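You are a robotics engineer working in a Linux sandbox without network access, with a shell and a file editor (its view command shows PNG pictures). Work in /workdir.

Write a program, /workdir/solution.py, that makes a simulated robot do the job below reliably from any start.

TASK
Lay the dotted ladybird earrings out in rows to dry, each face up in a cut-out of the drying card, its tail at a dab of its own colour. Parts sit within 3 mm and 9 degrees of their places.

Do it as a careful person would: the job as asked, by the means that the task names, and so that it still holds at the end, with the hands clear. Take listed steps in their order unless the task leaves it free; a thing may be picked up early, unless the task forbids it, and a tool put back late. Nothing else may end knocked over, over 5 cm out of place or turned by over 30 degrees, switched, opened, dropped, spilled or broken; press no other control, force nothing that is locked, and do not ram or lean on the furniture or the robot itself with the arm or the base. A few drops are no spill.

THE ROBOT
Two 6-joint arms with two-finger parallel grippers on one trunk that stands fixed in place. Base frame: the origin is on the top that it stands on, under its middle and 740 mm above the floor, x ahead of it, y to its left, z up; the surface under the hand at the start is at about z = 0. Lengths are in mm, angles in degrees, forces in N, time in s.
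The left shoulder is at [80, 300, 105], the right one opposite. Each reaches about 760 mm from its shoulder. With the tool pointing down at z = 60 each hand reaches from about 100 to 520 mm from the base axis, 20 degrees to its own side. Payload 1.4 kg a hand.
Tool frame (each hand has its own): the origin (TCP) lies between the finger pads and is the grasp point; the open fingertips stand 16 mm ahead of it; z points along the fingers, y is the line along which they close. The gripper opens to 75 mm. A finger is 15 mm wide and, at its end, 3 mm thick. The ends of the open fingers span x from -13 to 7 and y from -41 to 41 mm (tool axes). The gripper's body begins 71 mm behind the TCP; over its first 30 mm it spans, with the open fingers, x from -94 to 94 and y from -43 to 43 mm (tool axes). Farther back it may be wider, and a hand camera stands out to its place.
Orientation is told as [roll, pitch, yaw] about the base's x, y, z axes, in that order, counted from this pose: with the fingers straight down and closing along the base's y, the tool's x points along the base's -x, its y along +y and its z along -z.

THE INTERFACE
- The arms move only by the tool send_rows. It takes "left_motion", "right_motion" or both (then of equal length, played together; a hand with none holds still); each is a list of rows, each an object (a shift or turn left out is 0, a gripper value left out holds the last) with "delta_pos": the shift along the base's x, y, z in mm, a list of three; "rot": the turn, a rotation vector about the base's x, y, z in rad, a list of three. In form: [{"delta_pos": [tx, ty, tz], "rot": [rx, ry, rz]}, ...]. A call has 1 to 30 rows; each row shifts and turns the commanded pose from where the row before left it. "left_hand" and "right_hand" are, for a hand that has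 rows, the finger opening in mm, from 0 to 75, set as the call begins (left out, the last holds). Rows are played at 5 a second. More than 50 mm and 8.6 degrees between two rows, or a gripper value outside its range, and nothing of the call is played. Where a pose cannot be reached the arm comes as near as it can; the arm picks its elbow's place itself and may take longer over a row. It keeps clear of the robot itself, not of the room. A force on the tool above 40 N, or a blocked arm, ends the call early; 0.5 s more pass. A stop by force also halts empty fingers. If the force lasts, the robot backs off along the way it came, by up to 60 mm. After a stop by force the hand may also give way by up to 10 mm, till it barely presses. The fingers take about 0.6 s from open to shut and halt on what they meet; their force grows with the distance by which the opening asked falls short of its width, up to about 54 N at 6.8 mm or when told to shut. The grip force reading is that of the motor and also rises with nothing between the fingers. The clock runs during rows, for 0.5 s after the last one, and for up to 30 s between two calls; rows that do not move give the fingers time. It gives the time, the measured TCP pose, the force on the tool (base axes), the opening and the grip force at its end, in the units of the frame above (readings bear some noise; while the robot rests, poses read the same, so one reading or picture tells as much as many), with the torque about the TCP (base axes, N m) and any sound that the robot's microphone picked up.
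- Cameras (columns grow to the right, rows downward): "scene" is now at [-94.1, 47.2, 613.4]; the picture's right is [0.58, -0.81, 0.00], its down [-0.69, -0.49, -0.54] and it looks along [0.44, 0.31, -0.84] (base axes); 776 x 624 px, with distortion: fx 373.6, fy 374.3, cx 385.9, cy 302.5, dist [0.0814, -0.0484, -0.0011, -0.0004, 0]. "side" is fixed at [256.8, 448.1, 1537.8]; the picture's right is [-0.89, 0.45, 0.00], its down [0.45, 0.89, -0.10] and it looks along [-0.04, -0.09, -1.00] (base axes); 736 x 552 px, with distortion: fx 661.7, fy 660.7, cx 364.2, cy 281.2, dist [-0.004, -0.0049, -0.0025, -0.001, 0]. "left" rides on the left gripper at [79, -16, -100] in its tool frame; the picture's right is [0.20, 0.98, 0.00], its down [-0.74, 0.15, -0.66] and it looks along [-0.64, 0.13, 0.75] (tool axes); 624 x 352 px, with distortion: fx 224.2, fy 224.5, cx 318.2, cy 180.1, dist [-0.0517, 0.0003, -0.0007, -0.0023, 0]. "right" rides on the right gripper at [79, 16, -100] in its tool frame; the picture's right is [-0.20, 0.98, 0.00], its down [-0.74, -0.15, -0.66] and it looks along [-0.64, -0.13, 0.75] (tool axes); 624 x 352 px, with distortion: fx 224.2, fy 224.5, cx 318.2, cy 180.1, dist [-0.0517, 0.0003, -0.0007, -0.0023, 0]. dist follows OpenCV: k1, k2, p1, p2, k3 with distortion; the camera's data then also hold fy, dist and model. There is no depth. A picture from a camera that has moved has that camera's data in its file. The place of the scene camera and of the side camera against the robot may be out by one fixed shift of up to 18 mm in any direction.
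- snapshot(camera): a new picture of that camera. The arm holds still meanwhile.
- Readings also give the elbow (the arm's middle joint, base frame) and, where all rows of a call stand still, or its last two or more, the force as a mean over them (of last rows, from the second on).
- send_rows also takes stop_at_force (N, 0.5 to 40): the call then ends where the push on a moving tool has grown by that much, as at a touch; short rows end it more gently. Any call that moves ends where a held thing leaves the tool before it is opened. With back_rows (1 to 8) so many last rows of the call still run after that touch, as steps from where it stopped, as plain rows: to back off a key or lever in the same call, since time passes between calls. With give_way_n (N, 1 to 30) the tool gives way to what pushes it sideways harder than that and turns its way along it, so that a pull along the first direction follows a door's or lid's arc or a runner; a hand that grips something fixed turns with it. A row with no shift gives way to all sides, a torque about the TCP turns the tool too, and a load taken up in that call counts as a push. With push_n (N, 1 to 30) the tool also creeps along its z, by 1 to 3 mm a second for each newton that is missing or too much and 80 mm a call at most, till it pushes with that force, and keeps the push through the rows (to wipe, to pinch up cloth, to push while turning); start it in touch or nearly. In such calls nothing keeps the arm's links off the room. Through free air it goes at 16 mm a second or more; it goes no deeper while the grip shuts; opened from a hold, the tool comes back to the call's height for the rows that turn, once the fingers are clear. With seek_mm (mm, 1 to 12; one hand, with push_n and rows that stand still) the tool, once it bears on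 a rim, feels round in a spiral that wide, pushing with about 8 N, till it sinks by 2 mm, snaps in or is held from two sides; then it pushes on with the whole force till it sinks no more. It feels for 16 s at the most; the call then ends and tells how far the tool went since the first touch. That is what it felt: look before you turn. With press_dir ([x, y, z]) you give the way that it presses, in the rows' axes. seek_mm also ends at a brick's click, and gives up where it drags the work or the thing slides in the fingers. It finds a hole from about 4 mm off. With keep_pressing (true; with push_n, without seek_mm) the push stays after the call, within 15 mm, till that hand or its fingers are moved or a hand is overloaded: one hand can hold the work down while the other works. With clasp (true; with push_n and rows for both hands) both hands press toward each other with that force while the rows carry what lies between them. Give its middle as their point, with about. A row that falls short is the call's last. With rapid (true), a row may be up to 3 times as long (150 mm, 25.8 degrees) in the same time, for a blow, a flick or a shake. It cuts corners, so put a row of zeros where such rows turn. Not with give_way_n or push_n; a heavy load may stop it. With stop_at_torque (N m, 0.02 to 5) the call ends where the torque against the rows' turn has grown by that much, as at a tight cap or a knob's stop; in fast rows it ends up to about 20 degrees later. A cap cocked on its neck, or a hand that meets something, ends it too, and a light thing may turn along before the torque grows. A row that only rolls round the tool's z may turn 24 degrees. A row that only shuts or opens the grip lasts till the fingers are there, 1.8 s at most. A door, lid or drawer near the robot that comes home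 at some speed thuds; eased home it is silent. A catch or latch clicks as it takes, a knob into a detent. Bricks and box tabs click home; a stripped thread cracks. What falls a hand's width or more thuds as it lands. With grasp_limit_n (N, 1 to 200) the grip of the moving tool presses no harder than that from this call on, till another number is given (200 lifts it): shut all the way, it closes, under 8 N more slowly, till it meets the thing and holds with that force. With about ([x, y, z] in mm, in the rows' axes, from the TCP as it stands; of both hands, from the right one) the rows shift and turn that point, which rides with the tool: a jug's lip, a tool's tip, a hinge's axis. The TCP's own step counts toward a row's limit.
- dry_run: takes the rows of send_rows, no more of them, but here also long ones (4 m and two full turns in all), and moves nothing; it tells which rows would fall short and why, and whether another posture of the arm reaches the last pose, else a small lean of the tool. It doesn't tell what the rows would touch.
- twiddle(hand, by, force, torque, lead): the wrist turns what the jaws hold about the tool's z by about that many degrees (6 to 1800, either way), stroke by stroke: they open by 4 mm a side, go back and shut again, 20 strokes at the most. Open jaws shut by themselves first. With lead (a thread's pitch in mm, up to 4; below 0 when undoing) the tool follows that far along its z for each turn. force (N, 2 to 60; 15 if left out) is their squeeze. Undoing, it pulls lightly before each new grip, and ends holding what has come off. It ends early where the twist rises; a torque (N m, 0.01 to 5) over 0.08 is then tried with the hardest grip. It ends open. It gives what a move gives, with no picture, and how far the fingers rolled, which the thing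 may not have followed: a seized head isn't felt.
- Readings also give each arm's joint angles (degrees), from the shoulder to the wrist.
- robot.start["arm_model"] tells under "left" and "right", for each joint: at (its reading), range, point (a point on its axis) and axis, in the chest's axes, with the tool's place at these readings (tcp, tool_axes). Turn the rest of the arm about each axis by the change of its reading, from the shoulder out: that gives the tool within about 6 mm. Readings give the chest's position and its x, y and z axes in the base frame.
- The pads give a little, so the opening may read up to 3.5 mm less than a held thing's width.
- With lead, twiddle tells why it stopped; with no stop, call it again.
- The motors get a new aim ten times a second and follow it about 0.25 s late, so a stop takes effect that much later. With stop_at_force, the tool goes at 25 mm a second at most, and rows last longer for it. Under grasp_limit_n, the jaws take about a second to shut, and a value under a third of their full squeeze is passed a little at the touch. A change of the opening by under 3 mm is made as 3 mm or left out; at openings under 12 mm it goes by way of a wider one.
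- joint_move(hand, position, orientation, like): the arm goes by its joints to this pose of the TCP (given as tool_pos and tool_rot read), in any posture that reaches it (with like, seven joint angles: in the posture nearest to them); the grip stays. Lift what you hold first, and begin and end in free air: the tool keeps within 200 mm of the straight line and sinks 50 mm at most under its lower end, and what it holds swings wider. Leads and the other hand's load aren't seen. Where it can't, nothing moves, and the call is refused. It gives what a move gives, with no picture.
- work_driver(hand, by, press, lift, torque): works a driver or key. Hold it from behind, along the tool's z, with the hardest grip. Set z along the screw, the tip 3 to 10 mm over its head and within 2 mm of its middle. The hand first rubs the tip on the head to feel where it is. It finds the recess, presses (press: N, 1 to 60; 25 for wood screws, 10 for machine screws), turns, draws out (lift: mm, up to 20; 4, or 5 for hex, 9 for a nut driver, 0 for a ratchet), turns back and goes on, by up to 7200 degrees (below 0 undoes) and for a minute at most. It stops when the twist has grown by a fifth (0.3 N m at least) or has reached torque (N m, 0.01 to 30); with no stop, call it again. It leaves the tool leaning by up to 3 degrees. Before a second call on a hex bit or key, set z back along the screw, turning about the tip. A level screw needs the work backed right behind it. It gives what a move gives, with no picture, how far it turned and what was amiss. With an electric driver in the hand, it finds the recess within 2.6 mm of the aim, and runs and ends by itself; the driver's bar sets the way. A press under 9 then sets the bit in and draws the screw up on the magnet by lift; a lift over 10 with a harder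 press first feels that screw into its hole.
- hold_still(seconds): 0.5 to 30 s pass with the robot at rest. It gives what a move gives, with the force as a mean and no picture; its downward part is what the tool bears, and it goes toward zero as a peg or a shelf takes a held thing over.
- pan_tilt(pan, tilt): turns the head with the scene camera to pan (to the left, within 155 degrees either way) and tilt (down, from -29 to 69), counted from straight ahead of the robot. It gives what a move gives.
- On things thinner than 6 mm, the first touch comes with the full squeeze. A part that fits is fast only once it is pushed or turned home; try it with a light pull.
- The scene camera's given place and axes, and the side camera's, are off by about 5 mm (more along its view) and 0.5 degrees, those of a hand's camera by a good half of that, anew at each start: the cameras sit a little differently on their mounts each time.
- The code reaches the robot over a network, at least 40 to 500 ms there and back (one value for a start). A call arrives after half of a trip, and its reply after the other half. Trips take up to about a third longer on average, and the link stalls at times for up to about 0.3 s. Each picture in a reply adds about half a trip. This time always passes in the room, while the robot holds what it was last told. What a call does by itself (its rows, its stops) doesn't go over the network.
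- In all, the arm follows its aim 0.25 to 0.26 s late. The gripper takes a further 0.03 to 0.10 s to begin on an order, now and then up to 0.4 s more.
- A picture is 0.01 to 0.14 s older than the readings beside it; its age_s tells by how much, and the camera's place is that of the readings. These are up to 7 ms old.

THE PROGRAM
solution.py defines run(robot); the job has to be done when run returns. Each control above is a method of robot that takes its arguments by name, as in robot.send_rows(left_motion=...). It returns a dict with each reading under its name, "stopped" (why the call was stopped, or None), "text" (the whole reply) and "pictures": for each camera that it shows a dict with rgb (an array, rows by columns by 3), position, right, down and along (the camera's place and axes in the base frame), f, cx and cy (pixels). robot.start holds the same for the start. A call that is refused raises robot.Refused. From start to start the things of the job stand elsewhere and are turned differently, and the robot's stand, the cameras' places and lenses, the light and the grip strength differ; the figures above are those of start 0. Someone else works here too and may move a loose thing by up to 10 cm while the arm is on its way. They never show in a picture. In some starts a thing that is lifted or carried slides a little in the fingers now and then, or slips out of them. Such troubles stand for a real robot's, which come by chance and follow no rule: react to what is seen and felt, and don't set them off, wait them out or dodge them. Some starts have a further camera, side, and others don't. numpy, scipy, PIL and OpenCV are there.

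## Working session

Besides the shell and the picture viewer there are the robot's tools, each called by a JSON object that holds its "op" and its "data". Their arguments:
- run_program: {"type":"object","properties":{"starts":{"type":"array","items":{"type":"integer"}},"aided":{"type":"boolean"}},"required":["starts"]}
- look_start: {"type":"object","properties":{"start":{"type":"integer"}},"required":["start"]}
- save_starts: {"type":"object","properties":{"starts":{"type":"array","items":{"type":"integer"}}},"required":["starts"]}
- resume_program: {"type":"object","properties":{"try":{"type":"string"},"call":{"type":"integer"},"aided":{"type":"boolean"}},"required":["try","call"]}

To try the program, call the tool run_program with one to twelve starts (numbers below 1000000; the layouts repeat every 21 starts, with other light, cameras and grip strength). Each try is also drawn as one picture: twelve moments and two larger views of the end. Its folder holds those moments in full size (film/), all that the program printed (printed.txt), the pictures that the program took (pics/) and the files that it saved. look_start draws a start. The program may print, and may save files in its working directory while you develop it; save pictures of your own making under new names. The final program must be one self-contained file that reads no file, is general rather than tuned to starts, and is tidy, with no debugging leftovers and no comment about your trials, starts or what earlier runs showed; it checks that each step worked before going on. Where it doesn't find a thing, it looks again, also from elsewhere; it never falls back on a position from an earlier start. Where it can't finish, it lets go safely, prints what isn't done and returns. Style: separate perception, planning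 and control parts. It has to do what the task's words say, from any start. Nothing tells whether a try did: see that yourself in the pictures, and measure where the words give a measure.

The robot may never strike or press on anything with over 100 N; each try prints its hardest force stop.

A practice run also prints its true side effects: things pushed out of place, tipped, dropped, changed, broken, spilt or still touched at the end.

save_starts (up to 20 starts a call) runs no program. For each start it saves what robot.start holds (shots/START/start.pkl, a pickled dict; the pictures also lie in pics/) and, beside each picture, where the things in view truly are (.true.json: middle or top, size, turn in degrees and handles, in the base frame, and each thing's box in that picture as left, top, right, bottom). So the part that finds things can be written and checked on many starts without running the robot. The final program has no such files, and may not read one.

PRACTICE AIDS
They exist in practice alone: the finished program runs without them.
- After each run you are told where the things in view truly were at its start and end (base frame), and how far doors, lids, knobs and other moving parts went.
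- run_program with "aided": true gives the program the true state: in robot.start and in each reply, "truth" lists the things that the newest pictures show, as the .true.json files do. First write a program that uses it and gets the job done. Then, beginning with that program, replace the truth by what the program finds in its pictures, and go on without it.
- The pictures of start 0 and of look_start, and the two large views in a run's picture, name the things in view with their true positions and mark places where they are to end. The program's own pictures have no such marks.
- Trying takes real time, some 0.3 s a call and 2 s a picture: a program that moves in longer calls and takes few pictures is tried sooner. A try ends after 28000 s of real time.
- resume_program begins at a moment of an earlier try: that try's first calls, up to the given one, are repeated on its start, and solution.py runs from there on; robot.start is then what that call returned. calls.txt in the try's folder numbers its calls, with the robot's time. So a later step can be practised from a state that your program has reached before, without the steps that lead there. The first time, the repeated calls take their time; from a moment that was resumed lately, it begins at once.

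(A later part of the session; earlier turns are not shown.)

{"op": "run_program", "data": {"starts": [0,3,4,6,7,10,14,15,19,20], "aided": true}}

```text
start 0: the program ran to its end; ended at 970 s after 713 calls; force stops 0; side effects: none; picture: runs/021_start0/film.png
truly, at the start (base frame, mm): drying card middle [275.0, 360.0, 6.0], turned -90.0 degrees; red ladybird earring middle [198.0, 116.0, 5.0], turned -117.0 degrees; red ladybird earring middle [59.0, 149.0, 5.0], turned -59.0 degrees; yellow ladybird earring middle [227.0, 765.0, 5.0], turned 116.0 degrees; yellow ladybird earring middle [47.0, 627.0, 5.0], turned -42.0 degrees; green ladybird earring middle [148.0, 314.0, 5.0], turned -7.0 degrees; green ladybird earring middle [255.0, 647.0, 5.0], turned -103.0 degrees; white ladybird earring middle [406.0, 136.0, 5.0], turned -47.0 degrees; white ladybird earring middle [373.0, 674.0, 5.0], turned -73.0 degrees; green ladybird earring middle [371.0, 9.0, 5.0], turned -126.0 degrees; green ladybird earring middle [104.0, 599.0, 5.0], turned 157.0 degrees; white ladybird earring middle [341.0, 93.0, 5.0], turned -74.0 degrees; white ladybird earring middle [362.0, 627.0, 5.0], turned -87.0 degrees; red ladybird earring middle [271.0, 111.0, 5.0], turned 107.0 degrees; red ladybird earring middle [267.0, 160.0, 5.0], turned -121.0 degrees; yellow ladybird earring middle [418.0, 525.0, 5.0], turned 12.0 degrees
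truly, at the end (base frame, mm): drying card middle [275.0, 360.0, 6.0], turned -90.0 degrees; red ladybird earring middle [323.0, 486.0, 13.0], turned -90.0 degrees; red ladybird earring middle [245.0, 341.0, 13.0], turned -91.0 degrees; yellow ladybird earring middle [324.0, 414.0, 13.0], turned -90.0 degrees; yellow ladybird earring middle [246.0, 270.0, 13.0], turned -90.0 degrees; green ladybird earring middle [323.0, 306.0, 13.0], turned -90.0 degrees; green ladybird earring middle [244.0, 451.0, 13.0], turned -90.0 degrees; white ladybird earring middle [245.0, 414.0, 13.0], turned -91.0 degrees; white ladybird earring middle [323.0, 270.0, 13.0], turned -90.0 degrees; green ladybird earring middle [323.0, 342.0, 13.0], turned -90.0 degrees; green ladybird earring middle [245.0, 486.0, 13.0], turned -90.0 degrees; white ladybird earring middle [245.0, 378.0, 13.0], turned -90.0 degrees; white ladybird earring middle [322.0, 233.0, 13.0], turned -90.0 degrees; red ladybird earring middle [246.0, 306.0, 13.0], turned -90.0 degrees; red ladybird earring middle [324.0, 450.0, 13.0], turned -90.0 degrees; yellow ladybird earring middle [323.0, 378.0, 13.0], turned -90.0 degrees
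All earrings lie in their cut-outs.
calls 713 pics 215 real 845 s cpu 61 {'pick': 21, 'drag': 0, 'seat': 16, 'put_down': 3, 'empty_hand': 1, 'search': 1, 'calibrate': 1}

start 3: the program ran to its end; ended at 1324 s after 831 calls; force stops 0; side effects: none; picture: runs/021_start3/film.png
truly, at the start (base frame, mm): drying card middle [275.0, 160.0, 6.0], turned -90.0 degrees; red ladybird earring middle [263.0, -49.0, 5.0], turned -156.0 degrees; red ladybird earring middle [114.0, -178.0, 5.0], turned 77.0 degrees; yellow ladybird earring middle [405.0, 547.0, 5.0], turned 51.0 degrees; yellow ladybird earring middle [-10.0, 353.0, 5.0], turned -24.0 degrees; green ladybird earring middle [120.0, 115.0, 5.0], turned -148.0 degrees; green ladybird earring middle [231.0, 464.0, 5.0], turned 52.0 degrees; white ladybird earring middle [420.0, -45.0, 5.0], turned -32.0 degrees; white ladybird earring middle [352.0, 437.0, 5.0], turned -2.0 degrees; green ladybird earring middle [411.0, -109.0, 5.0], turned 121.0 degrees; green ladybird earring middle [132.0, 249.0, 5.0], turned 142.0 degrees; white ladybird earring middle [325.0, -164.0, 5.0], turned -13.0 degrees; white ladybird earring middle [423.0, 294.0, 5.0], turned -58.0 degrees; red ladybird earring middle [188.0, -168.0, 5.0], turned 124.0 degrees; red ladybird earring middle [319.0, -56.0, 5.0], turned -136.0 degrees; yellow ladybird earring middle [412.0, 368.0, 5.0], turned -73.0 degrees
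truly, at the end (base frame, mm): drying card middle [275.0, 160.0, 6.0], turned -90.0 degrees; red ladybird earring middle [245.0, 142.0, 13.0], turned -90.0 degrees; red ladybird earring middle [245.0, 106.0, 13.0], turned -91.0 degrees; yellow ladybird earring middle [322.0, 178.0, 13.0], turned -90.0 degrees; yellow ladybird earring middle [245.0, 70.0, 13.0], turned -90.0 degrees; green ladybird earring middle [245.0, 286.0, 13.0], turned -90.0 degrees; green ladybird earring middle [324.0, 143.0, 13.0], turned -91.0 degrees; white ladybird earring middle [323.0, 70.0, 13.0], turned -90.0 degrees; white ladybird earring middle [245.0, 214.0, 13.0], turned -90.0 degrees; green ladybird earring middle [323.0, 106.0, 13.0], turned -90.0 degrees; green ladybird earring middle [245.0, 250.0, 13.0], turned -90.0 degrees; white ladybird earring middle [324.0, 34.0, 13.0], turned -89.0 degrees; white ladybird earring middle [245.0, 178.0, 13.0], turned -90.0 degrees; red ladybird earring middle [323.0, 250.0, 13.0], turned -89.0 degrees; red ladybird earring middle [323.0, 286.0, 13.0], turned -90.0 degrees; yellow ladybird earring middle [323.0, 215.0, 13.0], turned -89.0 degrees
All earrings lie in their cut-outs.
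calls 831 pics 234 real 1067 s cpu 81 {'pick': 23, 'drag': 0, 'seat': 16, 'put_down': 5, 'empty_hand': 1, 'search': 0, 'calibrate': 2}

start 4: the program ran to its end; ended at 1274 s after 909 calls; force stops 0; side effects: none; picture: runs/021_start4/film.png
truly, at the start (base frame, mm): drying card middle [242.0, 78.0, 6.0], turned 2.0 degrees; red ladybird earring middle [335.0, -57.0, 5.0], turned 175.0 degrees; red ladybird earring middle [68.0, -132.0, 5.0], turned -112.0 degrees; yellow ladybird earring middle [341.0, 392.0, 5.0], turned -149.0 degrees; green ladybird earring middle [158.0, -71.0, 5.0], turned 166.0 degrees; green ladybird earring middle [270.0, 394.0, 5.0], turned -85.0 degrees; white ladybird earring middle [442.0, 15.0, 5.0], turned -171.0 degrees; white ladybird earring middle [410.0, 456.0, 5.0], turned -76.0 degrees; green ladybird earring middle [439.0, -160.0, 5.0], turned -140.0 degrees; green ladybird earring middle [296.0, 207.0, 5.0], turned 34.0 degrees; white ladybird earring middle [257.0, -155.0, 5.0], turned 5.0 degrees; white ladybird earring middle [231.0, 205.0, 5.0], turned -60.0 degrees; red ladybird earring middle [242.0, -229.0, 5.0], turned -63.0 degrees; red ladybird earring middle [361.0, -126.0, 5.0], turned 96.0 degrees; yellow ladybird earring middle [447.0, 285.0, 5.0], turned -99.0 degrees; yellow ladybird earring middle [225.0, 277.0, 5.0], turned -29.0 degrees
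truly, at the end (base frame, mm): drying card middle [242.0, 78.0, 6.0], turned 2.0 degrees; red ladybird earring middle [152.0, 124.0, 13.0], turned 0.0 degrees; red ladybird earring middle [115.0, 124.0, 13.0], turned 1.0 degrees; yellow ladybird earring middle [187.0, 126.0, 13.0], turned 1.0 degrees; yellow ladybird earring middle [369.0, 52.0, 13.0], turned 1.0 degrees; green ladybird earring middle [258.0, 127.0, 13.0], turned 1.0 degrees; green ladybird earring middle [295.0, 128.0, 13.0], turned 2.0 degrees; white ladybird earring middle [367.0, 130.0, 13.0], turned 1.0 degrees; white ladybird earring middle [331.0, 129.0, 13.0], turned 1.0 degrees; green ladybird earring middle [153.0, 46.0, 13.0], turned 1.0 degrees; green ladybird earring middle [117.0, 45.0, 13.0], turned 1.0 degrees; white ladybird earring middle [189.0, 47.0, 13.0], turned 1.0 degrees; white ladybird earring middle [225.0, 48.0, 13.0], turned 1.0 degrees; red ladybird earring middle [298.0, 50.0, 13.0], turned 0.0 degrees; red ladybird earring middle [261.0, 50.0, 13.0], turned 3.0 degrees; yellow ladybird earring middle [333.0, 51.0, 13.0], turned 1.0 degrees
All earrings lie in their cut-outs.
calls 909 pics 285 real 1116 s cpu 104 {'pick': 20, 'drag': 0, 'seat': 18, 'put_down': 4, 'empty_hand': 1, 'search': 1, 'calibrate': 2}

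start 6: the program ran to its end; ended at 1640 s after 996 calls; force stops 0; side effects: none; picture: runs/021_start6/film.png
truly, at the start (base frame, mm): drying card middle [245.0, 2.0, 6.0], turned 12.0 degrees; red ladybird earring middle [204.0, -182.0, 5.0], turned 77.0 degrees; yellow ladybird earring middle [387.0, 355.0, 5.0], turned 13.0 degrees; yellow ladybird earring middle [338.0, 246.0, 5.0], turned -99.0 degrees; green ladybird earring middle [265.0, -217.0, 5.0], turned 149.0 degrees; green ladybird earring middle [260.0, 280.0, 5.0], turned -166.0 degrees; white ladybird earring middle [442.0, -237.0, 5.0], turned 81.0 degrees; white ladybird earring middle [455.0, 322.0, 5.0], turned -60.0 degrees; green ladybird earring middle [527.0, -301.0, 5.0], turned 60.0 degrees; green ladybird earring middle [154.0, 189.0, 5.0], turned -169.0 degrees; white ladybird earring middle [340.0, -317.0, 5.0], turned 5.0 degrees; white ladybird earring middle [352.0, 169.0, 5.0], turned 13.0 degrees; red ladybird earring middle [231.0, -303.0, 5.0], turned 174.0 degrees; red ladybird earring middle [367.0, -197.0, 5.0], turned -87.0 degrees; yellow ladybird earring middle [438.0, 166.0, 5.0], turned -36.0 degrees; yellow ladybird earring middle [239.0, 229.0, 5.0], turned 93.0 degrees
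truly, at the end (base frame, mm): drying card middle [245.0, 2.0, 6.0], turned 12.0 degrees; red ladybird earring middle [112.0, 22.0, 13.0], turned 12.0 degrees; red ladybird earring middle [303.0, -16.0, 13.0], turned 12.0 degrees; yellow ladybird earring middle [339.0, -10.0, 13.0], turned 12.0 degrees; yellow ladybird earring middle [218.0, 45.0, 13.0], turned 12.0 degrees; green ladybird earring middle [163.0, -45.0, 13.0], turned 12.0 degrees; green ladybird earring middle [287.0, 60.0, 13.0], turned 10.0 degrees; white ladybird earring middle [358.0, 75.0, 13.0], turned 13.0 degrees; white ladybird earring middle [234.0, -31.0, 13.0], turned 11.0 degrees; green ladybird earring middle [128.0, -54.0, 13.0], turned 12.0 degrees; green ladybird earring middle [253.0, 53.0, 13.0], turned 12.0 degrees; white ladybird earring middle [199.0, -39.0, 13.0], turned 12.0 degrees; white ladybird earring middle [323.0, 68.0, 13.0], turned 11.0 degrees; red ladybird earring middle [269.0, -23.0, 13.0], turned 13.0 degrees; red ladybird earring middle [147.0, 31.0, 13.0], turned 12.0 degrees; yellow ladybird earring middle [375.0, -1.0, 13.0], turned 11.0 degrees
All earrings lie in their cut-outs.
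calls 996 pics 300 real 1320 s cpu 92 {'pick': 26, 'drag': 0, 'seat': 16, 'put_down': 8, 'empty_hand': 1, 'search': 0, 'calibrate': 2}

start 7: the program ran to its end; ended at 888 s after 670 calls; force stops 0; side effects: none; picture: runs/021_start7/film.png
truly, at the start (base frame, mm): drying card middle [261.0, 342.0, 6.0], turned -90.0 degrees; red ladybird earring middle [293.0, 141.0, 5.0], turned -120.0 degrees; red ladybird earring middle [127.0, 219.0, 5.0], turned -77.0 degrees; yellow ladybird earring middle [354.0, 682.0, 5.0], turned -107.0 degrees; yellow ladybird earring middle [157.0, 606.0, 5.0], turned 170.0 degrees; green ladybird earring middle [89.0, 110.0, 5.0], turned -25.0 degrees; green ladybird earring middle [277.0, 634.0, 5.0], turned 29.0 degrees; white ladybird earring middle [389.0, 149.0, 5.0], turned 1.0 degrees; white ladybird earring middle [430.0, 581.0, 5.0], turned -93.0 degrees; green ladybird earring middle [449.0, 39.0, 5.0], turned 95.0 degrees; green ladybird earring middle [21.0, 433.0, 5.0], turned -5.0 degrees; white ladybird earring middle [393.0, 34.0, 5.0], turned 172.0 degrees; white ladybird earring middle [355.0, 556.0, 5.0], turned -63.0 degrees; red ladybird earring middle [165.0, 107.0, 5.0], turned 139.0 degrees; red ladybird earring middle [435.0, 130.0, 5.0], turned -158.0 degrees; yellow ladybird earring middle [425.0, 454.0, 5.0], turned 178.0 degrees
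truly, at the end (base frame, mm): drying card middle [261.0, 342.0, 6.0], turned -90.0 degrees; red ladybird earring middle [232.0, 288.0, 13.0], turned -90.0 degrees; red ladybird earring middle [309.0, 432.0, 13.0], turned -91.0 degrees; yellow ladybird earring middle [309.0, 396.0, 13.0], turned -88.0 degrees; yellow ladybird earring middle [232.0, 216.0, 13.0], turned -90.0 degrees; green ladybird earring middle [230.0, 468.0, 13.0], turned -91.0 degrees; green ladybird earring middle [309.0, 325.0, 13.0], turned -89.0 degrees; white ladybird earring middle [232.0, 360.0, 13.0], turned -90.0 degrees; white ladybird earring middle [310.0, 216.0, 13.0], turned -89.0 degrees; green ladybird earring middle [310.0, 288.0, 13.0], turned -90.0 degrees; green ladybird earring middle [232.0, 432.0, 13.0], turned -90.0 degrees; white ladybird earring middle [310.0, 252.0, 13.0], turned -90.0 degrees; white ladybird earring middle [231.0, 396.0, 13.0], turned -90.0 degrees; red ladybird earring middle [309.0, 468.0, 13.0], turned -90.0 degrees; red ladybird earring middle [232.0, 324.0, 13.0], turned -90.0 degrees; yellow ladybird earring middle [310.0, 360.0, 13.0], turned -90.0 degrees
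All earrings lie in their cut-outs.
calls 670 pics 199 real 776 s cpu 56 {'pick': 20, 'drag': 1, 'seat': 18, 'put_down': 4, 'empty_hand': 1, 'search': 0, 'calibrate': 1}

start 10: the program ran to its end; ended at 1083 s after 724 calls; force stops 0; side effects: none; picture: runs/021_start10/film.png
truly, at the start (base frame, mm): drying card middle [225.0, 410.0, 6.0], turned -90.0 degrees; red ladybird earring middle [254.0, 199.0, 5.0], turned -130.0 degrees; red ladybird earring middle [74.0, 87.0, 5.0], turned 156.0 degrees; yellow ladybird earring middle [215.0, 756.0, 5.0], turned -22.0 degrees; yellow ladybird earring middle [88.0, 620.0, 5.0], turned -106.0 degrees; green ladybird earring middle [129.0, 173.0, 5.0], turned -162.0 degrees; green ladybird earring middle [283.0, 682.0, 5.0], turned -124.0 degrees; white ladybird earring middle [361.0, 294.0, 5.0], turned 4.0 degrees; white ladybird earring middle [389.0, 656.0, 5.0], turned -158.0 degrees; green ladybird earring middle [356.0, 84.0, 5.0], turned -71.0 degrees; green ladybird earring middle [15.0, 446.0, 5.0], turned 113.0 degrees; white ladybird earring middle [176.0, 188.0, 5.0], turned -12.0 degrees; white ladybird earring middle [281.0, 610.0, 5.0], turned -58.0 degrees; red ladybird earring middle [227.0, 103.0, 5.0], turned 63.0 degrees; red ladybird earring middle [326.0, 144.0, 5.0], turned 166.0 degrees; yellow ladybird earring middle [357.0, 544.0, 5.0], turned 21.0 degrees
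truly, at the end (base frame, mm): drying card middle [225.0, 410.0, 6.0], turned -90.0 degrees; red ladybird earring middle [273.0, 536.0, 13.0], turned -90.0 degrees; red ladybird earring middle [273.0, 500.0, 13.0], turned -90.0 degrees; yellow ladybird earring middle [195.0, 321.0, 13.0], turned -89.0 degrees; yellow ladybird earring middle [273.0, 428.0, 13.0], turned -90.0 degrees; green ladybird earring middle [196.0, 536.0, 13.0], turned -90.0 degrees; green ladybird earring middle [274.0, 355.0, 13.0], turned -89.0 degrees; white ladybird earring middle [195.0, 464.0, 13.0], turned -93.0 degrees; white ladybird earring middle [273.0, 320.0, 13.0], turned -90.0 degrees; green ladybird earring middle [273.0, 392.0, 13.0], turned -90.0 degrees; green ladybird earring middle [195.0, 500.0, 13.0], turned -91.0 degrees; white ladybird earring middle [196.0, 428.0, 13.0], turned -90.0 degrees; white ladybird earring middle [272.0, 283.0, 13.0], turned -90.0 degrees; red ladybird earring middle [195.0, 391.0, 13.0], turned -91.0 degrees; red ladybird earring middle [195.0, 356.0, 13.0], turned -91.0 degrees; yellow ladybird earring middle [195.0, 284.0, 13.0], turned -90.0 degrees
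All earrings lie in their cut-outs.
calls 724 pics 214 real 923 s cpu 62 {'pick': 21, 'drag': 1, 'seat': 16, 'put_down': 3, 'empty_hand': 2, 'search': 0, 'calibrate': 1}

start 14: the program ran to its end; ended at 1245 s after 785 calls; force stops 0; side effects: none; picture: runs/021_start14/film.png
truly, at the start (base frame, mm): drying card middle [270.0, 351.0, 6.0], turned -90.0 degrees; red ladybird earring middle [275.0, 141.0, 5.0], turned -153.0 degrees; red ladybird earring middle [24.0, 157.0, 5.0], turned -141.0 degrees; yellow ladybird earring middle [198.0, 769.0, 5.0], turned -142.0 degrees; yellow ladybird earring middle [145.0, 623.0, 5.0], turned 153.0 degrees; green ladybird earring middle [104.0, 176.0, 5.0], turned 79.0 degrees; green ladybird earring middle [293.0, 696.0, 5.0], turned -106.0 degrees; white ladybird earring middle [449.0, 129.0, 5.0], turned -68.0 degrees; white ladybird earring middle [510.0, 705.0, 5.0], turned -70.0 degrees; green ladybird earring middle [413.0, 21.0, 5.0], turned -118.0 degrees; green ladybird earring middle [68.0, 476.0, 5.0], turned -144.0 degrees; white ladybird earring middle [446.0, 84.0, 5.0], turned -94.0 degrees; white ladybird earring middle [231.0, 565.0, 5.0], turned -156.0 degrees; red ladybird earring middle [281.0, 43.0, 5.0], turned 154.0 degrees; red ladybird earring middle [358.0, 156.0, 5.0], turned -123.0 degrees; yellow ladybird earring middle [378.0, 599.0, 5.0], turned -148.0 degrees
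truly, at the end (base frame, mm): drying card middle [270.0, 351.0, 6.0], turned -90.0 degrees; red ladybird earring middle [240.0, 297.0, 13.0], turned -90.0 degrees; red ladybird earring middle [240.0, 333.0, 13.0], turned -91.0 degrees; yellow ladybird earring middle [318.0, 404.0, 13.0], turned -89.0 degrees; yellow ladybird earring middle [239.0, 225.0, 13.0], turned -90.0 degrees; green ladybird earring middle [241.0, 478.0, 13.0], turned -91.0 degrees; green ladybird earring middle [318.0, 333.0, 13.0], turned -90.0 degrees; white ladybird earring middle [317.0, 261.0, 13.0], turned -91.0 degrees; white ladybird earring middle [240.0, 369.0, 13.0], turned -91.0 degrees; green ladybird earring middle [318.0, 296.0, 13.0], turned -91.0 degrees; green ladybird earring middle [240.0, 442.0, 13.0], turned -91.0 degrees; white ladybird earring middle [318.0, 224.0, 13.0], turned -91.0 degrees; white ladybird earring middle [240.0, 406.0, 13.0], turned -90.0 degrees; red ladybird earring middle [319.0, 477.0, 13.0], turned -90.0 degrees; red ladybird earring middle [319.0, 441.0, 13.0], turned -90.0 degrees; yellow ladybird earring middle [318.0, 370.0, 13.0], turned -91.0 degrees
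All earrings lie in their cut-outs.
calls 785 pics 226 real 1027 s cpu 74 {'pick': 27, 'drag': 0, 'seat': 16, 'put_down': 3, 'empty_hand': 4, 'search': 0, 'calibrate': 1}

start 15: the program ran to its end; ended at 1171 s after 819 calls; force stops 0; side effects: none; picture: runs/021_start15/film.png
truly, at the start (base frame, mm): drying card middle [261.0, -48.0, 6.0], turned -90.0 degrees; red ladybird earring middle [395.0, -128.0, 5.0], turned -111.0 degrees; red ladybird earring middle [258.0, -254.0, 5.0], turned -127.0 degrees; yellow ladybird earring middle [340.0, 256.0, 5.0], turned -130.0 degrees; yellow ladybird earring middle [169.0, 320.0, 5.0], turned -61.0 degrees; green ladybird earring middle [293.0, 331.0, 5.0], turned 150.0 degrees; white ladybird earring middle [412.0, -201.0, 5.0], turned -8.0 degrees; white ladybird earring middle [445.0, 325.0, 5.0], turned 137.0 degrees; green ladybird earring middle [347.0, -317.0, 5.0], turned -6.0 degrees; green ladybird earring middle [141.0, 76.0, 5.0], turned -156.0 degrees; white ladybird earring middle [402.0, -337.0, 5.0], turned -106.0 degrees; white ladybird earring middle [385.0, 207.0, 5.0], turned -89.0 degrees; red ladybird earring middle [238.0, -339.0, 5.0], turned -70.0 degrees; red ladybird earring middle [345.0, -260.0, 5.0], turned -121.0 degrees; yellow ladybird earring middle [445.0, 93.0, 5.0], turned -174.0 degrees; yellow ladybird earring middle [172.0, 182.0, 5.0], turned -43.0 degrees
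truly, at the end (base frame, mm): drying card middle [261.0, -47.0, 6.0], turned -90.0 degrees; red ladybird earring middle [310.0, 78.0, 13.0], turned -90.0 degrees; red ladybird earring middle [231.0, -65.0, 13.0], turned -91.0 degrees; yellow ladybird earring middle [310.0, -30.0, 13.0], turned -90.0 degrees; yellow ladybird earring middle [310.0, 6.0, 13.0], turned -90.0 degrees; green ladybird earring middle [309.0, -65.0, 13.0], turned -90.0 degrees; green ladybird earring middle [233.0, 42.0, 13.0], turned -90.0 degrees; white ladybird earring middle [231.0, -30.0, 13.0], turned -91.0 degrees; white ladybird earring middle [308.0, -138.0, 13.0], turned -91.0 degrees; green ladybird earring middle [309.0, -102.0, 13.0], turned -91.0 degrees; green ladybird earring middle [232.0, 79.0, 13.0], turned -92.0 degrees; white ladybird earring middle [308.0, -174.0, 13.0], turned -90.0 degrees; white ladybird earring middle [232.0, 7.0, 13.0], turned -91.0 degrees; red ladybird earring middle [231.0, -101.0, 13.0], turned -91.0 degrees; red ladybird earring middle [310.0, 42.0, 13.0], turned -91.0 degrees; yellow ladybird earring middle [230.0, -137.0, 13.0], turned -91.0 degrees
All earrings lie in their cut-outs.
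calls 819 pics 242 real 976 s cpu 79 {'pick': 21, 'drag': 2, 'seat': 16, 'put_down': 3, 'empty_hand': 1, 'search': 1, 'calibrate': 2}

start 19: the program ran to its end; ended at 1945 s after 1201 calls; force stops 0; side effects: none; picture: runs/021_start19/film.png
truly, at the start (base frame, mm): drying card middle [241.0, -42.0, 6.0], turned -101.0 degrees; red ladybird earring middle [265.0, -275.0, 5.0], turned -141.0 degrees; red ladybird earring middle [134.0, -337.0, 5.0], turned -93.0 degrees; yellow ladybird earring middle [264.0, 365.0, 5.0], turned 34.0 degrees; yellow ladybird earring middle [182.0, 266.0, 5.0], turned 83.0 degrees; green ladybird earring middle [52.0, -145.0, 5.0], turned 122.0 degrees; green ladybird earring middle [306.0, 290.0, 5.0], turned -103.0 degrees; white ladybird earring middle [423.0, -232.0, 5.0], turned -1.0 degrees; white ladybird earring middle [388.0, 280.0, 5.0], turned 126.0 degrees; green ladybird earring middle [496.0, -282.0, 5.0], turned 37.0 degrees; green ladybird earring middle [78.0, 52.0, 5.0], turned -146.0 degrees; white ladybird earring middle [355.0, -324.0, 5.0], turned 103.0 degrees; white ladybird earring middle [405.0, 125.0, 5.0], turned -78.0 degrees; red ladybird earring middle [278.0, -348.0, 5.0], turned -162.0 degrees; red ladybird earring middle [368.0, -254.0, 5.0], turned -69.0 degrees; yellow ladybird earring middle [378.0, 178.0, 5.0], turned -119.0 degrees
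truly, at the end (base frame, mm): drying card middle [241.0, -42.0, 6.0], turned -101.0 degrees; red ladybird earring middle [202.0, -90.0, 13.0], turned -101.0 degrees; red ladybird earring middle [134.0, -337.0, 5.0], turned -93.0 degrees; yellow ladybird earring middle [195.0, -125.0, 13.0], turned -101.0 degrees; yellow ladybird earring middle [292.0, -32.0, 13.0], turned -102.0 degrees; green ladybird earring middle [284.0, -70.0, 13.0], turned -101.0 degrees; green ladybird earring middle [235.0, 87.0, 13.0], turned -101.0 degrees; white ladybird earring middle [266.0, -175.0, 13.0], turned -101.0 degrees; white ladybird earring middle [272.0, -139.0, 13.0], turned -101.0 degrees; green ladybird earring middle [228.0, 52.0, 13.0], turned -101.0 degrees; green ladybird earring middle [279.0, -104.0, 13.0], turned -101.0 degrees; white ladybird earring middle [215.0, -19.0, 13.0], turned -100.0 degrees; white ladybird earring middle [221.0, 16.0, 13.0], turned -101.0 degrees; red ladybird earring middle [209.0, -55.0, 13.0], turned -101.0 degrees; red ladybird earring middle [305.0, 37.0, 13.0], turned -103.0 degrees; yellow ladybird earring middle [188.0, -161.0, 13.0], turned -101.0 degrees
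CAP
calls 1201 pics 381 real 1602 s cpu 159 {'pick': 16, 'drag': 14, 'seat': 15, 'put_down': 1, 'empty_hand': 9, 'search': 3, 'calibrate': 2}

start 20: the program ran to its end; ended at 1136 s after 771 calls; force stops 0; side effects: none; picture: runs/021_start20/film.png
truly, at the start (base frame, mm): drying card middle [239.0, -47.0, 6.0], turned 137.0 degrees; red ladybird earring middle [272.0, -282.0, 5.0], turned -129.0 degrees; red ladybird earring middle [179.0, -313.0, 5.0], turned -8.0 degrees; yellow ladybird earring middle [477.0, 189.0, 5.0], turned -91.0 degrees; yellow ladybird earring middle [53.0, 160.0, 5.0], turned -125.0 degrees; green ladybird earring middle [207.0, -249.0, 5.0], turned -127.0 degrees; green ladybird earring middle [230.0, 313.0, 5.0], turned -68.0 degrees; white ladybird earring middle [408.0, -269.0, 5.0], turned -56.0 degrees; white ladybird earring middle [395.0, 356.0, 5.0], turned 80.0 degrees; green ladybird earring middle [411.0, -314.0, 5.0], turned 87.0 degrees; green ladybird earring middle [208.0, 187.0, 5.0], turned 162.0 degrees; white ladybird earring middle [439.0, -368.0, 5.0], turned 9.0 degrees; white ladybird earring middle [379.0, 247.0, 5.0], turned -124.0 degrees; red ladybird earring middle [279.0, -343.0, 5.0], turned 154.0 degrees; red ladybird earring middle [335.0, -272.0, 5.0], turned -139.0 degrees; yellow ladybird earring middle [292.0, 240.0, 5.0], turned -76.0 degrees
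truly, at the end (base frame, mm): drying card middle [239.0, -47.0, 6.0], turned 137.0 degrees; red ladybird earring middle [297.0, -169.0, 13.0], turned 137.0 degrees; red ladybird earring middle [271.0, -144.0, 13.0], turned 137.0 degrees; yellow ladybird earring middle [245.0, -120.0, 13.0], turned 136.0 degrees; yellow ladybird earring middle [168.0, 62.0, 13.0], turned 136.0 degrees; green ladybird earring middle [325.0, -87.0, 13.0], turned 137.0 degrees; green ladybird earring middle [166.0, -45.0, 13.0], turned 137.0 degrees; white ladybird earring middle [140.0, -20.0, 13.0], turned 137.0 degrees; white ladybird earring middle [298.0, -63.0, 13.0], turned 136.0 degrees; green ladybird earring middle [351.0, -112.0, 13.0], turned 136.0 degrees; green ladybird earring middle [193.0, -70.0, 13.0], turned 136.0 degrees; white ladybird earring middle [114.0, 5.0, 13.0], turned 137.0 degrees; white ladybird earring middle [272.0, -37.0, 13.0], turned 136.0 degrees; red ladybird earring middle [220.0, 12.0, 13.0], turned 137.0 degrees; red ladybird earring middle [247.0, -12.0, 13.0], turned 136.0 degrees; yellow ladybird earring middle [194.0, 37.0, 13.0], turned 137.0 degrees
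All earrings lie in their cut-outs.
calls 771 pics 241 real 962 s cpu 78 {'pick': 18, 'drag': 1, 'seat': 16, 'put_down': 2, 'empty_hand': 1, 'search': 0, 'calibrate': 2}
```

```bash
cd /workdir && for s in 0 3 4 6 7 10 14 15 20; do echo "== $s"; grep "! \|REPLY\|is_seated -> False\|find_earring -> False\|scan\| drag \|SOUND" runs/021_start$s/trace.txt | cut -c1-210; done
```

```text
== 0
 218 p 69   309s    ! pick Setback("the fingers don't come to the earring's middle")
 503 p153   693s    scan [135. 300.   0.] ['green(136 301 0 83°) h0']
== 3
 554 p157   849s    find_earring -> False white(-70 62 0 0°) h0 0.5s
 557 p158   853s    find_earring -> False white(-70 62 0 0°) h0 0.4s
 557 p158   853s    scan [-70.  62.   0.] []
 612 p172   941s    ! pick Setback("the fingers don't come to the earring's middle")
== 4
 112 p 32   188s    ! seat Setback('the earring has slid in the fingers')
 455 p138   676s    find_earring -> False yellow(302 -372 0 0°) h0 0.6s
 458 p139   679s    find_earring -> False yellow(302 -372 0 0°) h0 0.6s
 458 p139   679s    scan [ 302. -372.    0.] []
 462 p140   693s    find_earring -> False yellow(242 -875 0 0°) h0 0.5s
 466 p141   701s    find_earring -> False yellow(242 -875 0 0°) h0 0.8s
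 466 p141   701s    scan [ 242. -875.    0.] []
 482 p145   741s    scan [ 75. 180.   0.] []
 485 p146   744s    scan [105. 225.   0.] []
 488 p147   748s    scan [105. 255.   0.] []
 491 p148   755s    scan [ 45. 180.   0.] []
 495 p149   763s    scan [ 15. 240.   0.] []
 498 p150   766s    scan [  0. 270.   0.] []
 501 p151   772s    scan [135. 300.   0.] ['yellow(130 370 0 -169°) h0']
== 6
 804 p248  1303s    ! pick Setback("the fingers don't come to the earring's middle")
== 7
 373 p112   494s   drag left green(20 414 0 86°) h1 (24 1 17 -135°) (23 453 0 86°)
 480 p142   629s    ! seat Setback('the earring has slid in the fingers')
== 10
 270 p 82   415s   drag left yellow(363 520 0 110°) h1 (26 3 17 -135°) (338 551 0 111°)
 380 p108   578s    ! pick Setback("the fingers didn't close on the earring")
== 14
  70 p 19   146s    REPLY send_rows (None, ['left_ft_force: [-1.5, -0.3, 2.7]', 'left_finger_force: 0.1', "left hand out of reach, approached as far as the arm can: row 3 (row 3: the arm would meet the robot's 
  70 p 19   146s    ! pick Halted('the arm fell short')
  72 p 19   148s    REPLY dry_run left hand would fall short: row 1, 2, 3, 4, 5, 6, 7, 8, 9, 10, 11, 12, 13, 14, 15 (row 1: the arm would meet the robot's body; short by 3.0 mm and 1.0 degrees; another posture 
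 623 p189   952s    ! pick Setback("the fingers don't come to the earring's middle")
 661 p196  1026s    ! pick Setback("the fingers don't come to the earring's middle")
 694 p203  1092s    ! pick Setback("the fingers don't come to the earring's middle")
== 15
 231 p 68   332s    ! pick Setback("the fingers didn't close on the earring")
 297 p 87   454s   drag left yellow(165 308 0 31°) h1 (22 -5 17 75°) (203 303 0 29°)
 548 p156   812s    scan [ 105. -255.    0.] []
 551 p157   816s    scan [ 135. -285.    0.] ['green(155 -352 0 17°) h0']
 557 p159   826s   drag right green(154 -352 0 16°) h1 (26 3 17 -135°) (193 -354 0 16°)
 682 p199   997s    find_earring -> False white(188 340 0 0°) h0 0.2s
 685 p200  1000s    find_earring -> False white(188 340 0 0°) h0 0.2s
 685 p200  1000s    scan [188. 340.   0.] []
== 20
 195 p 64   296s   drag right yellow(41 174 0 -36°) h1 (27 1 17 -165°) (72 151 0 -35°)
```

```bash
cd /workdir && grep -n "" runs/021_start19/trace.txt | sed -n '25,110p' | cut -c1-260
```

```text
25: 123 p 40   190s   seat right red(264 -336 0 -72°) h1 12
26: 145 p 50   209s    settle 8 [ 2.17  0.39  2.81  0.28 -0.12  0.05] [ 0.37 -0.01  1.17  0.24  0.63 -0.16]
27: 148 p 51   214s    is_seated -> True 0.1s
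28: 148 p 51   214s   inspect red(348 -258 0 0°) h0
29: 151 p 52   218s    find_earring -> True red(348 -258 0 20°)c h0 0.2s
30: 151 p 52   218s   transfer -> T[right g(-0,-10) cost 3.5 slot 1 spot False] 0.1s
31: 154 p 53   224s   find_earring -> True red(348 -257 0 21°)c h0 0.3s
32: 154 p 53   224s   pick right red(348 -257 0 21°) h1 (0 0 17 180°)
33: 157 p 53   228s    settle 1 [-0.41 -1.81  1.58 -0.02  0.06 -0.11] [ 0.24 -0.92  1.42  0.56 -0.21 -0.29]
34: 163 p 55   235s   seat right red(348 -257 0 21°) h1 1
35: 173 p 59   247s    settle 2 [ 0.71  0.03  2.14  0.1  -0.19 -0.37] [ 0.12  0.08  0.83  0.    0.06 -0.37]
36: 176 p 60   251s    is_seated -> True 0.1s
37: 176 p 60   251s   search 0
38: 176 p 60   251s    survey
39: 180 p 60   262s     look_round
40: 186 p 63   268s     card (231 -41 10 -11°) dabs rryyggwwggwwrryy walls [  inf 427.5] loose 12 g288,295 g62,62 g52,-138 g495,-292 y360,185 y262,358 y185,265 y175,180 w390,288 w358,-325 w385,122 w412,-245
41: 191 p 64   283s    scan [ 105. -210.    0.] []
42: 194 p 65   286s    scan [ 105. -240.    0.] []
43: 197 p 66   290s    scan [  75. -180.    0.] []
44: 200 p 67   294s    scan [  15. -255.    0.] []
45: 203 p 68   298s    scan [  45. -180.    0.] []
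46: 206 p 69   306s    scan [ 135. -315.    0.] []
47: 209 p 70   312s    scan [  15. -210.    0.] []
48: 212 p 71   319s    scan [ 105. -345.    0.] ['red(112 -336 0 -5°) h0']
49: 212 p 71   319s   inspect red(112 -336 0 -5°) h0
50: 215 p 72   322s    find_earring -> True red(112 -336 0 -4°)c h0 0.2s
51: 215 p 72   322s   transfer -> T[right DRAG(60,29) cost 29.0 slot None spot (149 -352 0 -4°)] 0.2s
52: 216 p 72   322s   REPLY dry_run right hand would fall short: row 14, 15 (row 14: the arm would meet the robot's body; short by 4.0 mm and 1.0 degrees; no clear posture reaches the last pose from here; it does with the tool turned by [-12.0, 9.0, 0.0] degre
53: 217 p 72   322s   REPLY dry_run right hand would fall short: row 25, 26, 27, 28, 29 (row 25: the arm would meet the robot's body; short by 4.0 mm and 2.0 degrees; no clear posture reaches the last pose from here; it does with the tool turned by [-12.0, 9.0
54: 218 p 72   322s   REPLY dry_run right hand would fall short: row 16, 17 (row 16: the arm would meet the robot's body; short by 3.0 mm and 1.0 degrees; no clear posture reaches the last pose from here; it does with the tool turned by [-12.0, 9.0, 0.0] degre
55: 218 p 72   322s   empty_hand right red(112 -336 0 -4°)c h1
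56: 218 p 72   322s   transfer -> T[right DRAG(-15,33) cost 39.7 slot None spot (149 -352 0 -4°)] 0.2s
57: 222 p 73   333s   find_earring -> True red(113 -336 0 -3°)c h1 0.2s
58: 222 p 73   333s   drag right red(113 -336 0 -3°) h2 (28 -1 17 165°) (149 -352 0 -4°)
59: 224 p 73   335s    REPLY dry_run right hand would fall short: row 3 (row 3: the arm would meet the robot's body; short by 5.0 mm and 0.0 degrees; another posture of the arm reaches the last pose)
60: 224 p 73   335s    ! drag Unreachable('the arm would fall short')
61: 224 p 73   335s   empty_hand right red(113 -336 0 -3°) h3
62: 224 p 73   335s   inspect red(113 -336 0 -3°) h3
63: 227 p 74   342s    find_earring -> True red(113 -335 0 -4°)c h3 0.2s
64: 227 p 74   342s   transfer -> T[right DRAG(-15,33) cost 50.5 slot None spot (149 -352 0 -4°)] 0.2s
65: 230 p 75   348s   find_earring -> True red(113 -336 0 -3°)c h3 0.2s
66: 230 p 75   348s   drag right red(113 -336 0 -3°) h4 (28 -1 17 165°) (149 -352 0 -4°)
67: 232 p 75   350s    REPLY dry_run right hand would fall short: row 3 (row 3: the arm would meet the robot's body; short by 7.0 mm and 0.0 degrees; another posture of the arm reaches the last pose)
68: 232 p 75   350s    ! drag Unreachable('the arm would fall short')
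69: 232 p 75   350s   empty_hand right red(113 -336 0 -3°) h5
70: 232 p 75   350s   inspect red(113 -336 0 -3°) h5
71: 236 p 76   359s    find_earring -> True red(112 -336 0 -4°)c h5 0.2s
72: 236 p 76   359s   transfer -> T[right DRAG(-15,33) cost 62.3 slot None spot (149 -352 0 -4°)] 0.2s
73: 239 p 77   366s   find_earring -> True red(113 -336 0 -3°)c h5 0.3s
74: 239 p 77   366s   drag right red(113 -336 0 -3°) h6 (28 -1 17 165°) (149 -352 0 -4°)
75: 241 p 77   368s    REPLY dry_run right hand would fall short: row 3 (row 3: the arm would meet the robot's body; short by 4.0 mm and 0.0 degrees; another posture of the arm reaches the last pose)
76: 241 p 77   368s    ! drag Unreachable('the arm would fall short')
77: 241 p 77   368s   empty_hand right red(113 -336 0 -3°) h7
78: 241 p 77   368s   inspect red(113 -336 0 -3°) h7
79: 244 p 78   375s    find_earring -> True red(113 -336 0 -4°)c h7 0.2s
80: 244 p 78   375s   transfer -> T[right DRAG(-15,33) cost 75.8 slot None spot (149 -352 0 -4°)] 0.2s
81: 247 p 79   382s   find_earring -> True red(112 -336 0 -4°)c h7 0.3s
82: 247 p 79   382s   drag right red(112 -336 0 -4°) h8 (28 -1 17 165°) (149 -352 0 -4°)
83: 249 p 79   384s    REPLY dry_run right hand would fall short: row 3 (row 3: the arm would meet the robot's body; short by 7.0 mm and 0.0 degrees; another posture of the arm reaches the last pose)
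84: 249 p 79   384s    ! drag Unreachable('the arm would fall short')
85: 249 p 79   384s   empty_hand right red(112 -336 0 -4°) h9
86: 249 p 79   384s   inspect red(112 -336 0 -4°) h9
87: 253 p 80   394s    find_earring -> True red(112 -335 0 -4°)c h9 0.2s
88: 253 p 80   394s   transfer -> T[right DRAG(-15,33) cost 92.6 slot None spot (149 -352 0 -4°)] 0.2s
89: 257 p 81   404s   find_earring -> True red(113 -336 0 -3°)c h9 0.2s
90: 257 p 81   404s   drag right red(113 -336 0 -3°) h10 (28 -1 17 165°) (149 -352 0 -4°)
91: 259 p 81   406s    REPLY dry_run right hand would fall short: row 3 (row 3: the arm would meet the robot's body; short by 5.0 mm and 0.0 degrees; another posture of the arm reaches the last pose)
92: 259 p 81   406s    ! drag Unreachable('the arm would fall short')
93: 259 p 81   406s   empty_hand right red(113 -336 0 -3°) h11
94: 259 p 81   406s   search 0
95: 259 p 81   406s    survey
96: 263 p 81   419s     look_round
97: 269 p 84   425s     card (231 -41 10 -11°) dabs rryyggwwggwwrryy walls [  inf 427.5] loose 13 g288,295 g62,62 g52,-138 g495,-292 y360,185 y262,358 y185,265 y175,180 w390,288 w358,-325 w385,122 w412,-245 r113,-336
98: 274 p 85   440s    scan [ 105. -210.    0.] []
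99: 277 p 86   443s    scan [ 105. -240.    0.] []
100: 280 p 87   447s    scan [  75. -180.    0.] []
101: 283 p 88   451s    scan [  15. -255.    0.] []
102: 286 p 89   455s    scan [  45. -180.    0.] []
103: 289 p 90   460s    scan [ 135. -315.    0.] []
104: 292 p 91   466s    scan [ 105. -345.    0.] []
105: 296 p 92   475s    scan [  15. -345.    0.] []
106: 299 p 93   478s    scan [ -30. -330.    0.] []
107: 302 p 94   485s    scan [  90. -420.    0.] []
108: 306 p 95   495s    scan [-75. -45.   0.] []
109: 310 p 96   508s    scan [ -30. -465.    0.] []
110: 314 p 97   520s    scan [105. 180.   0.] []
```

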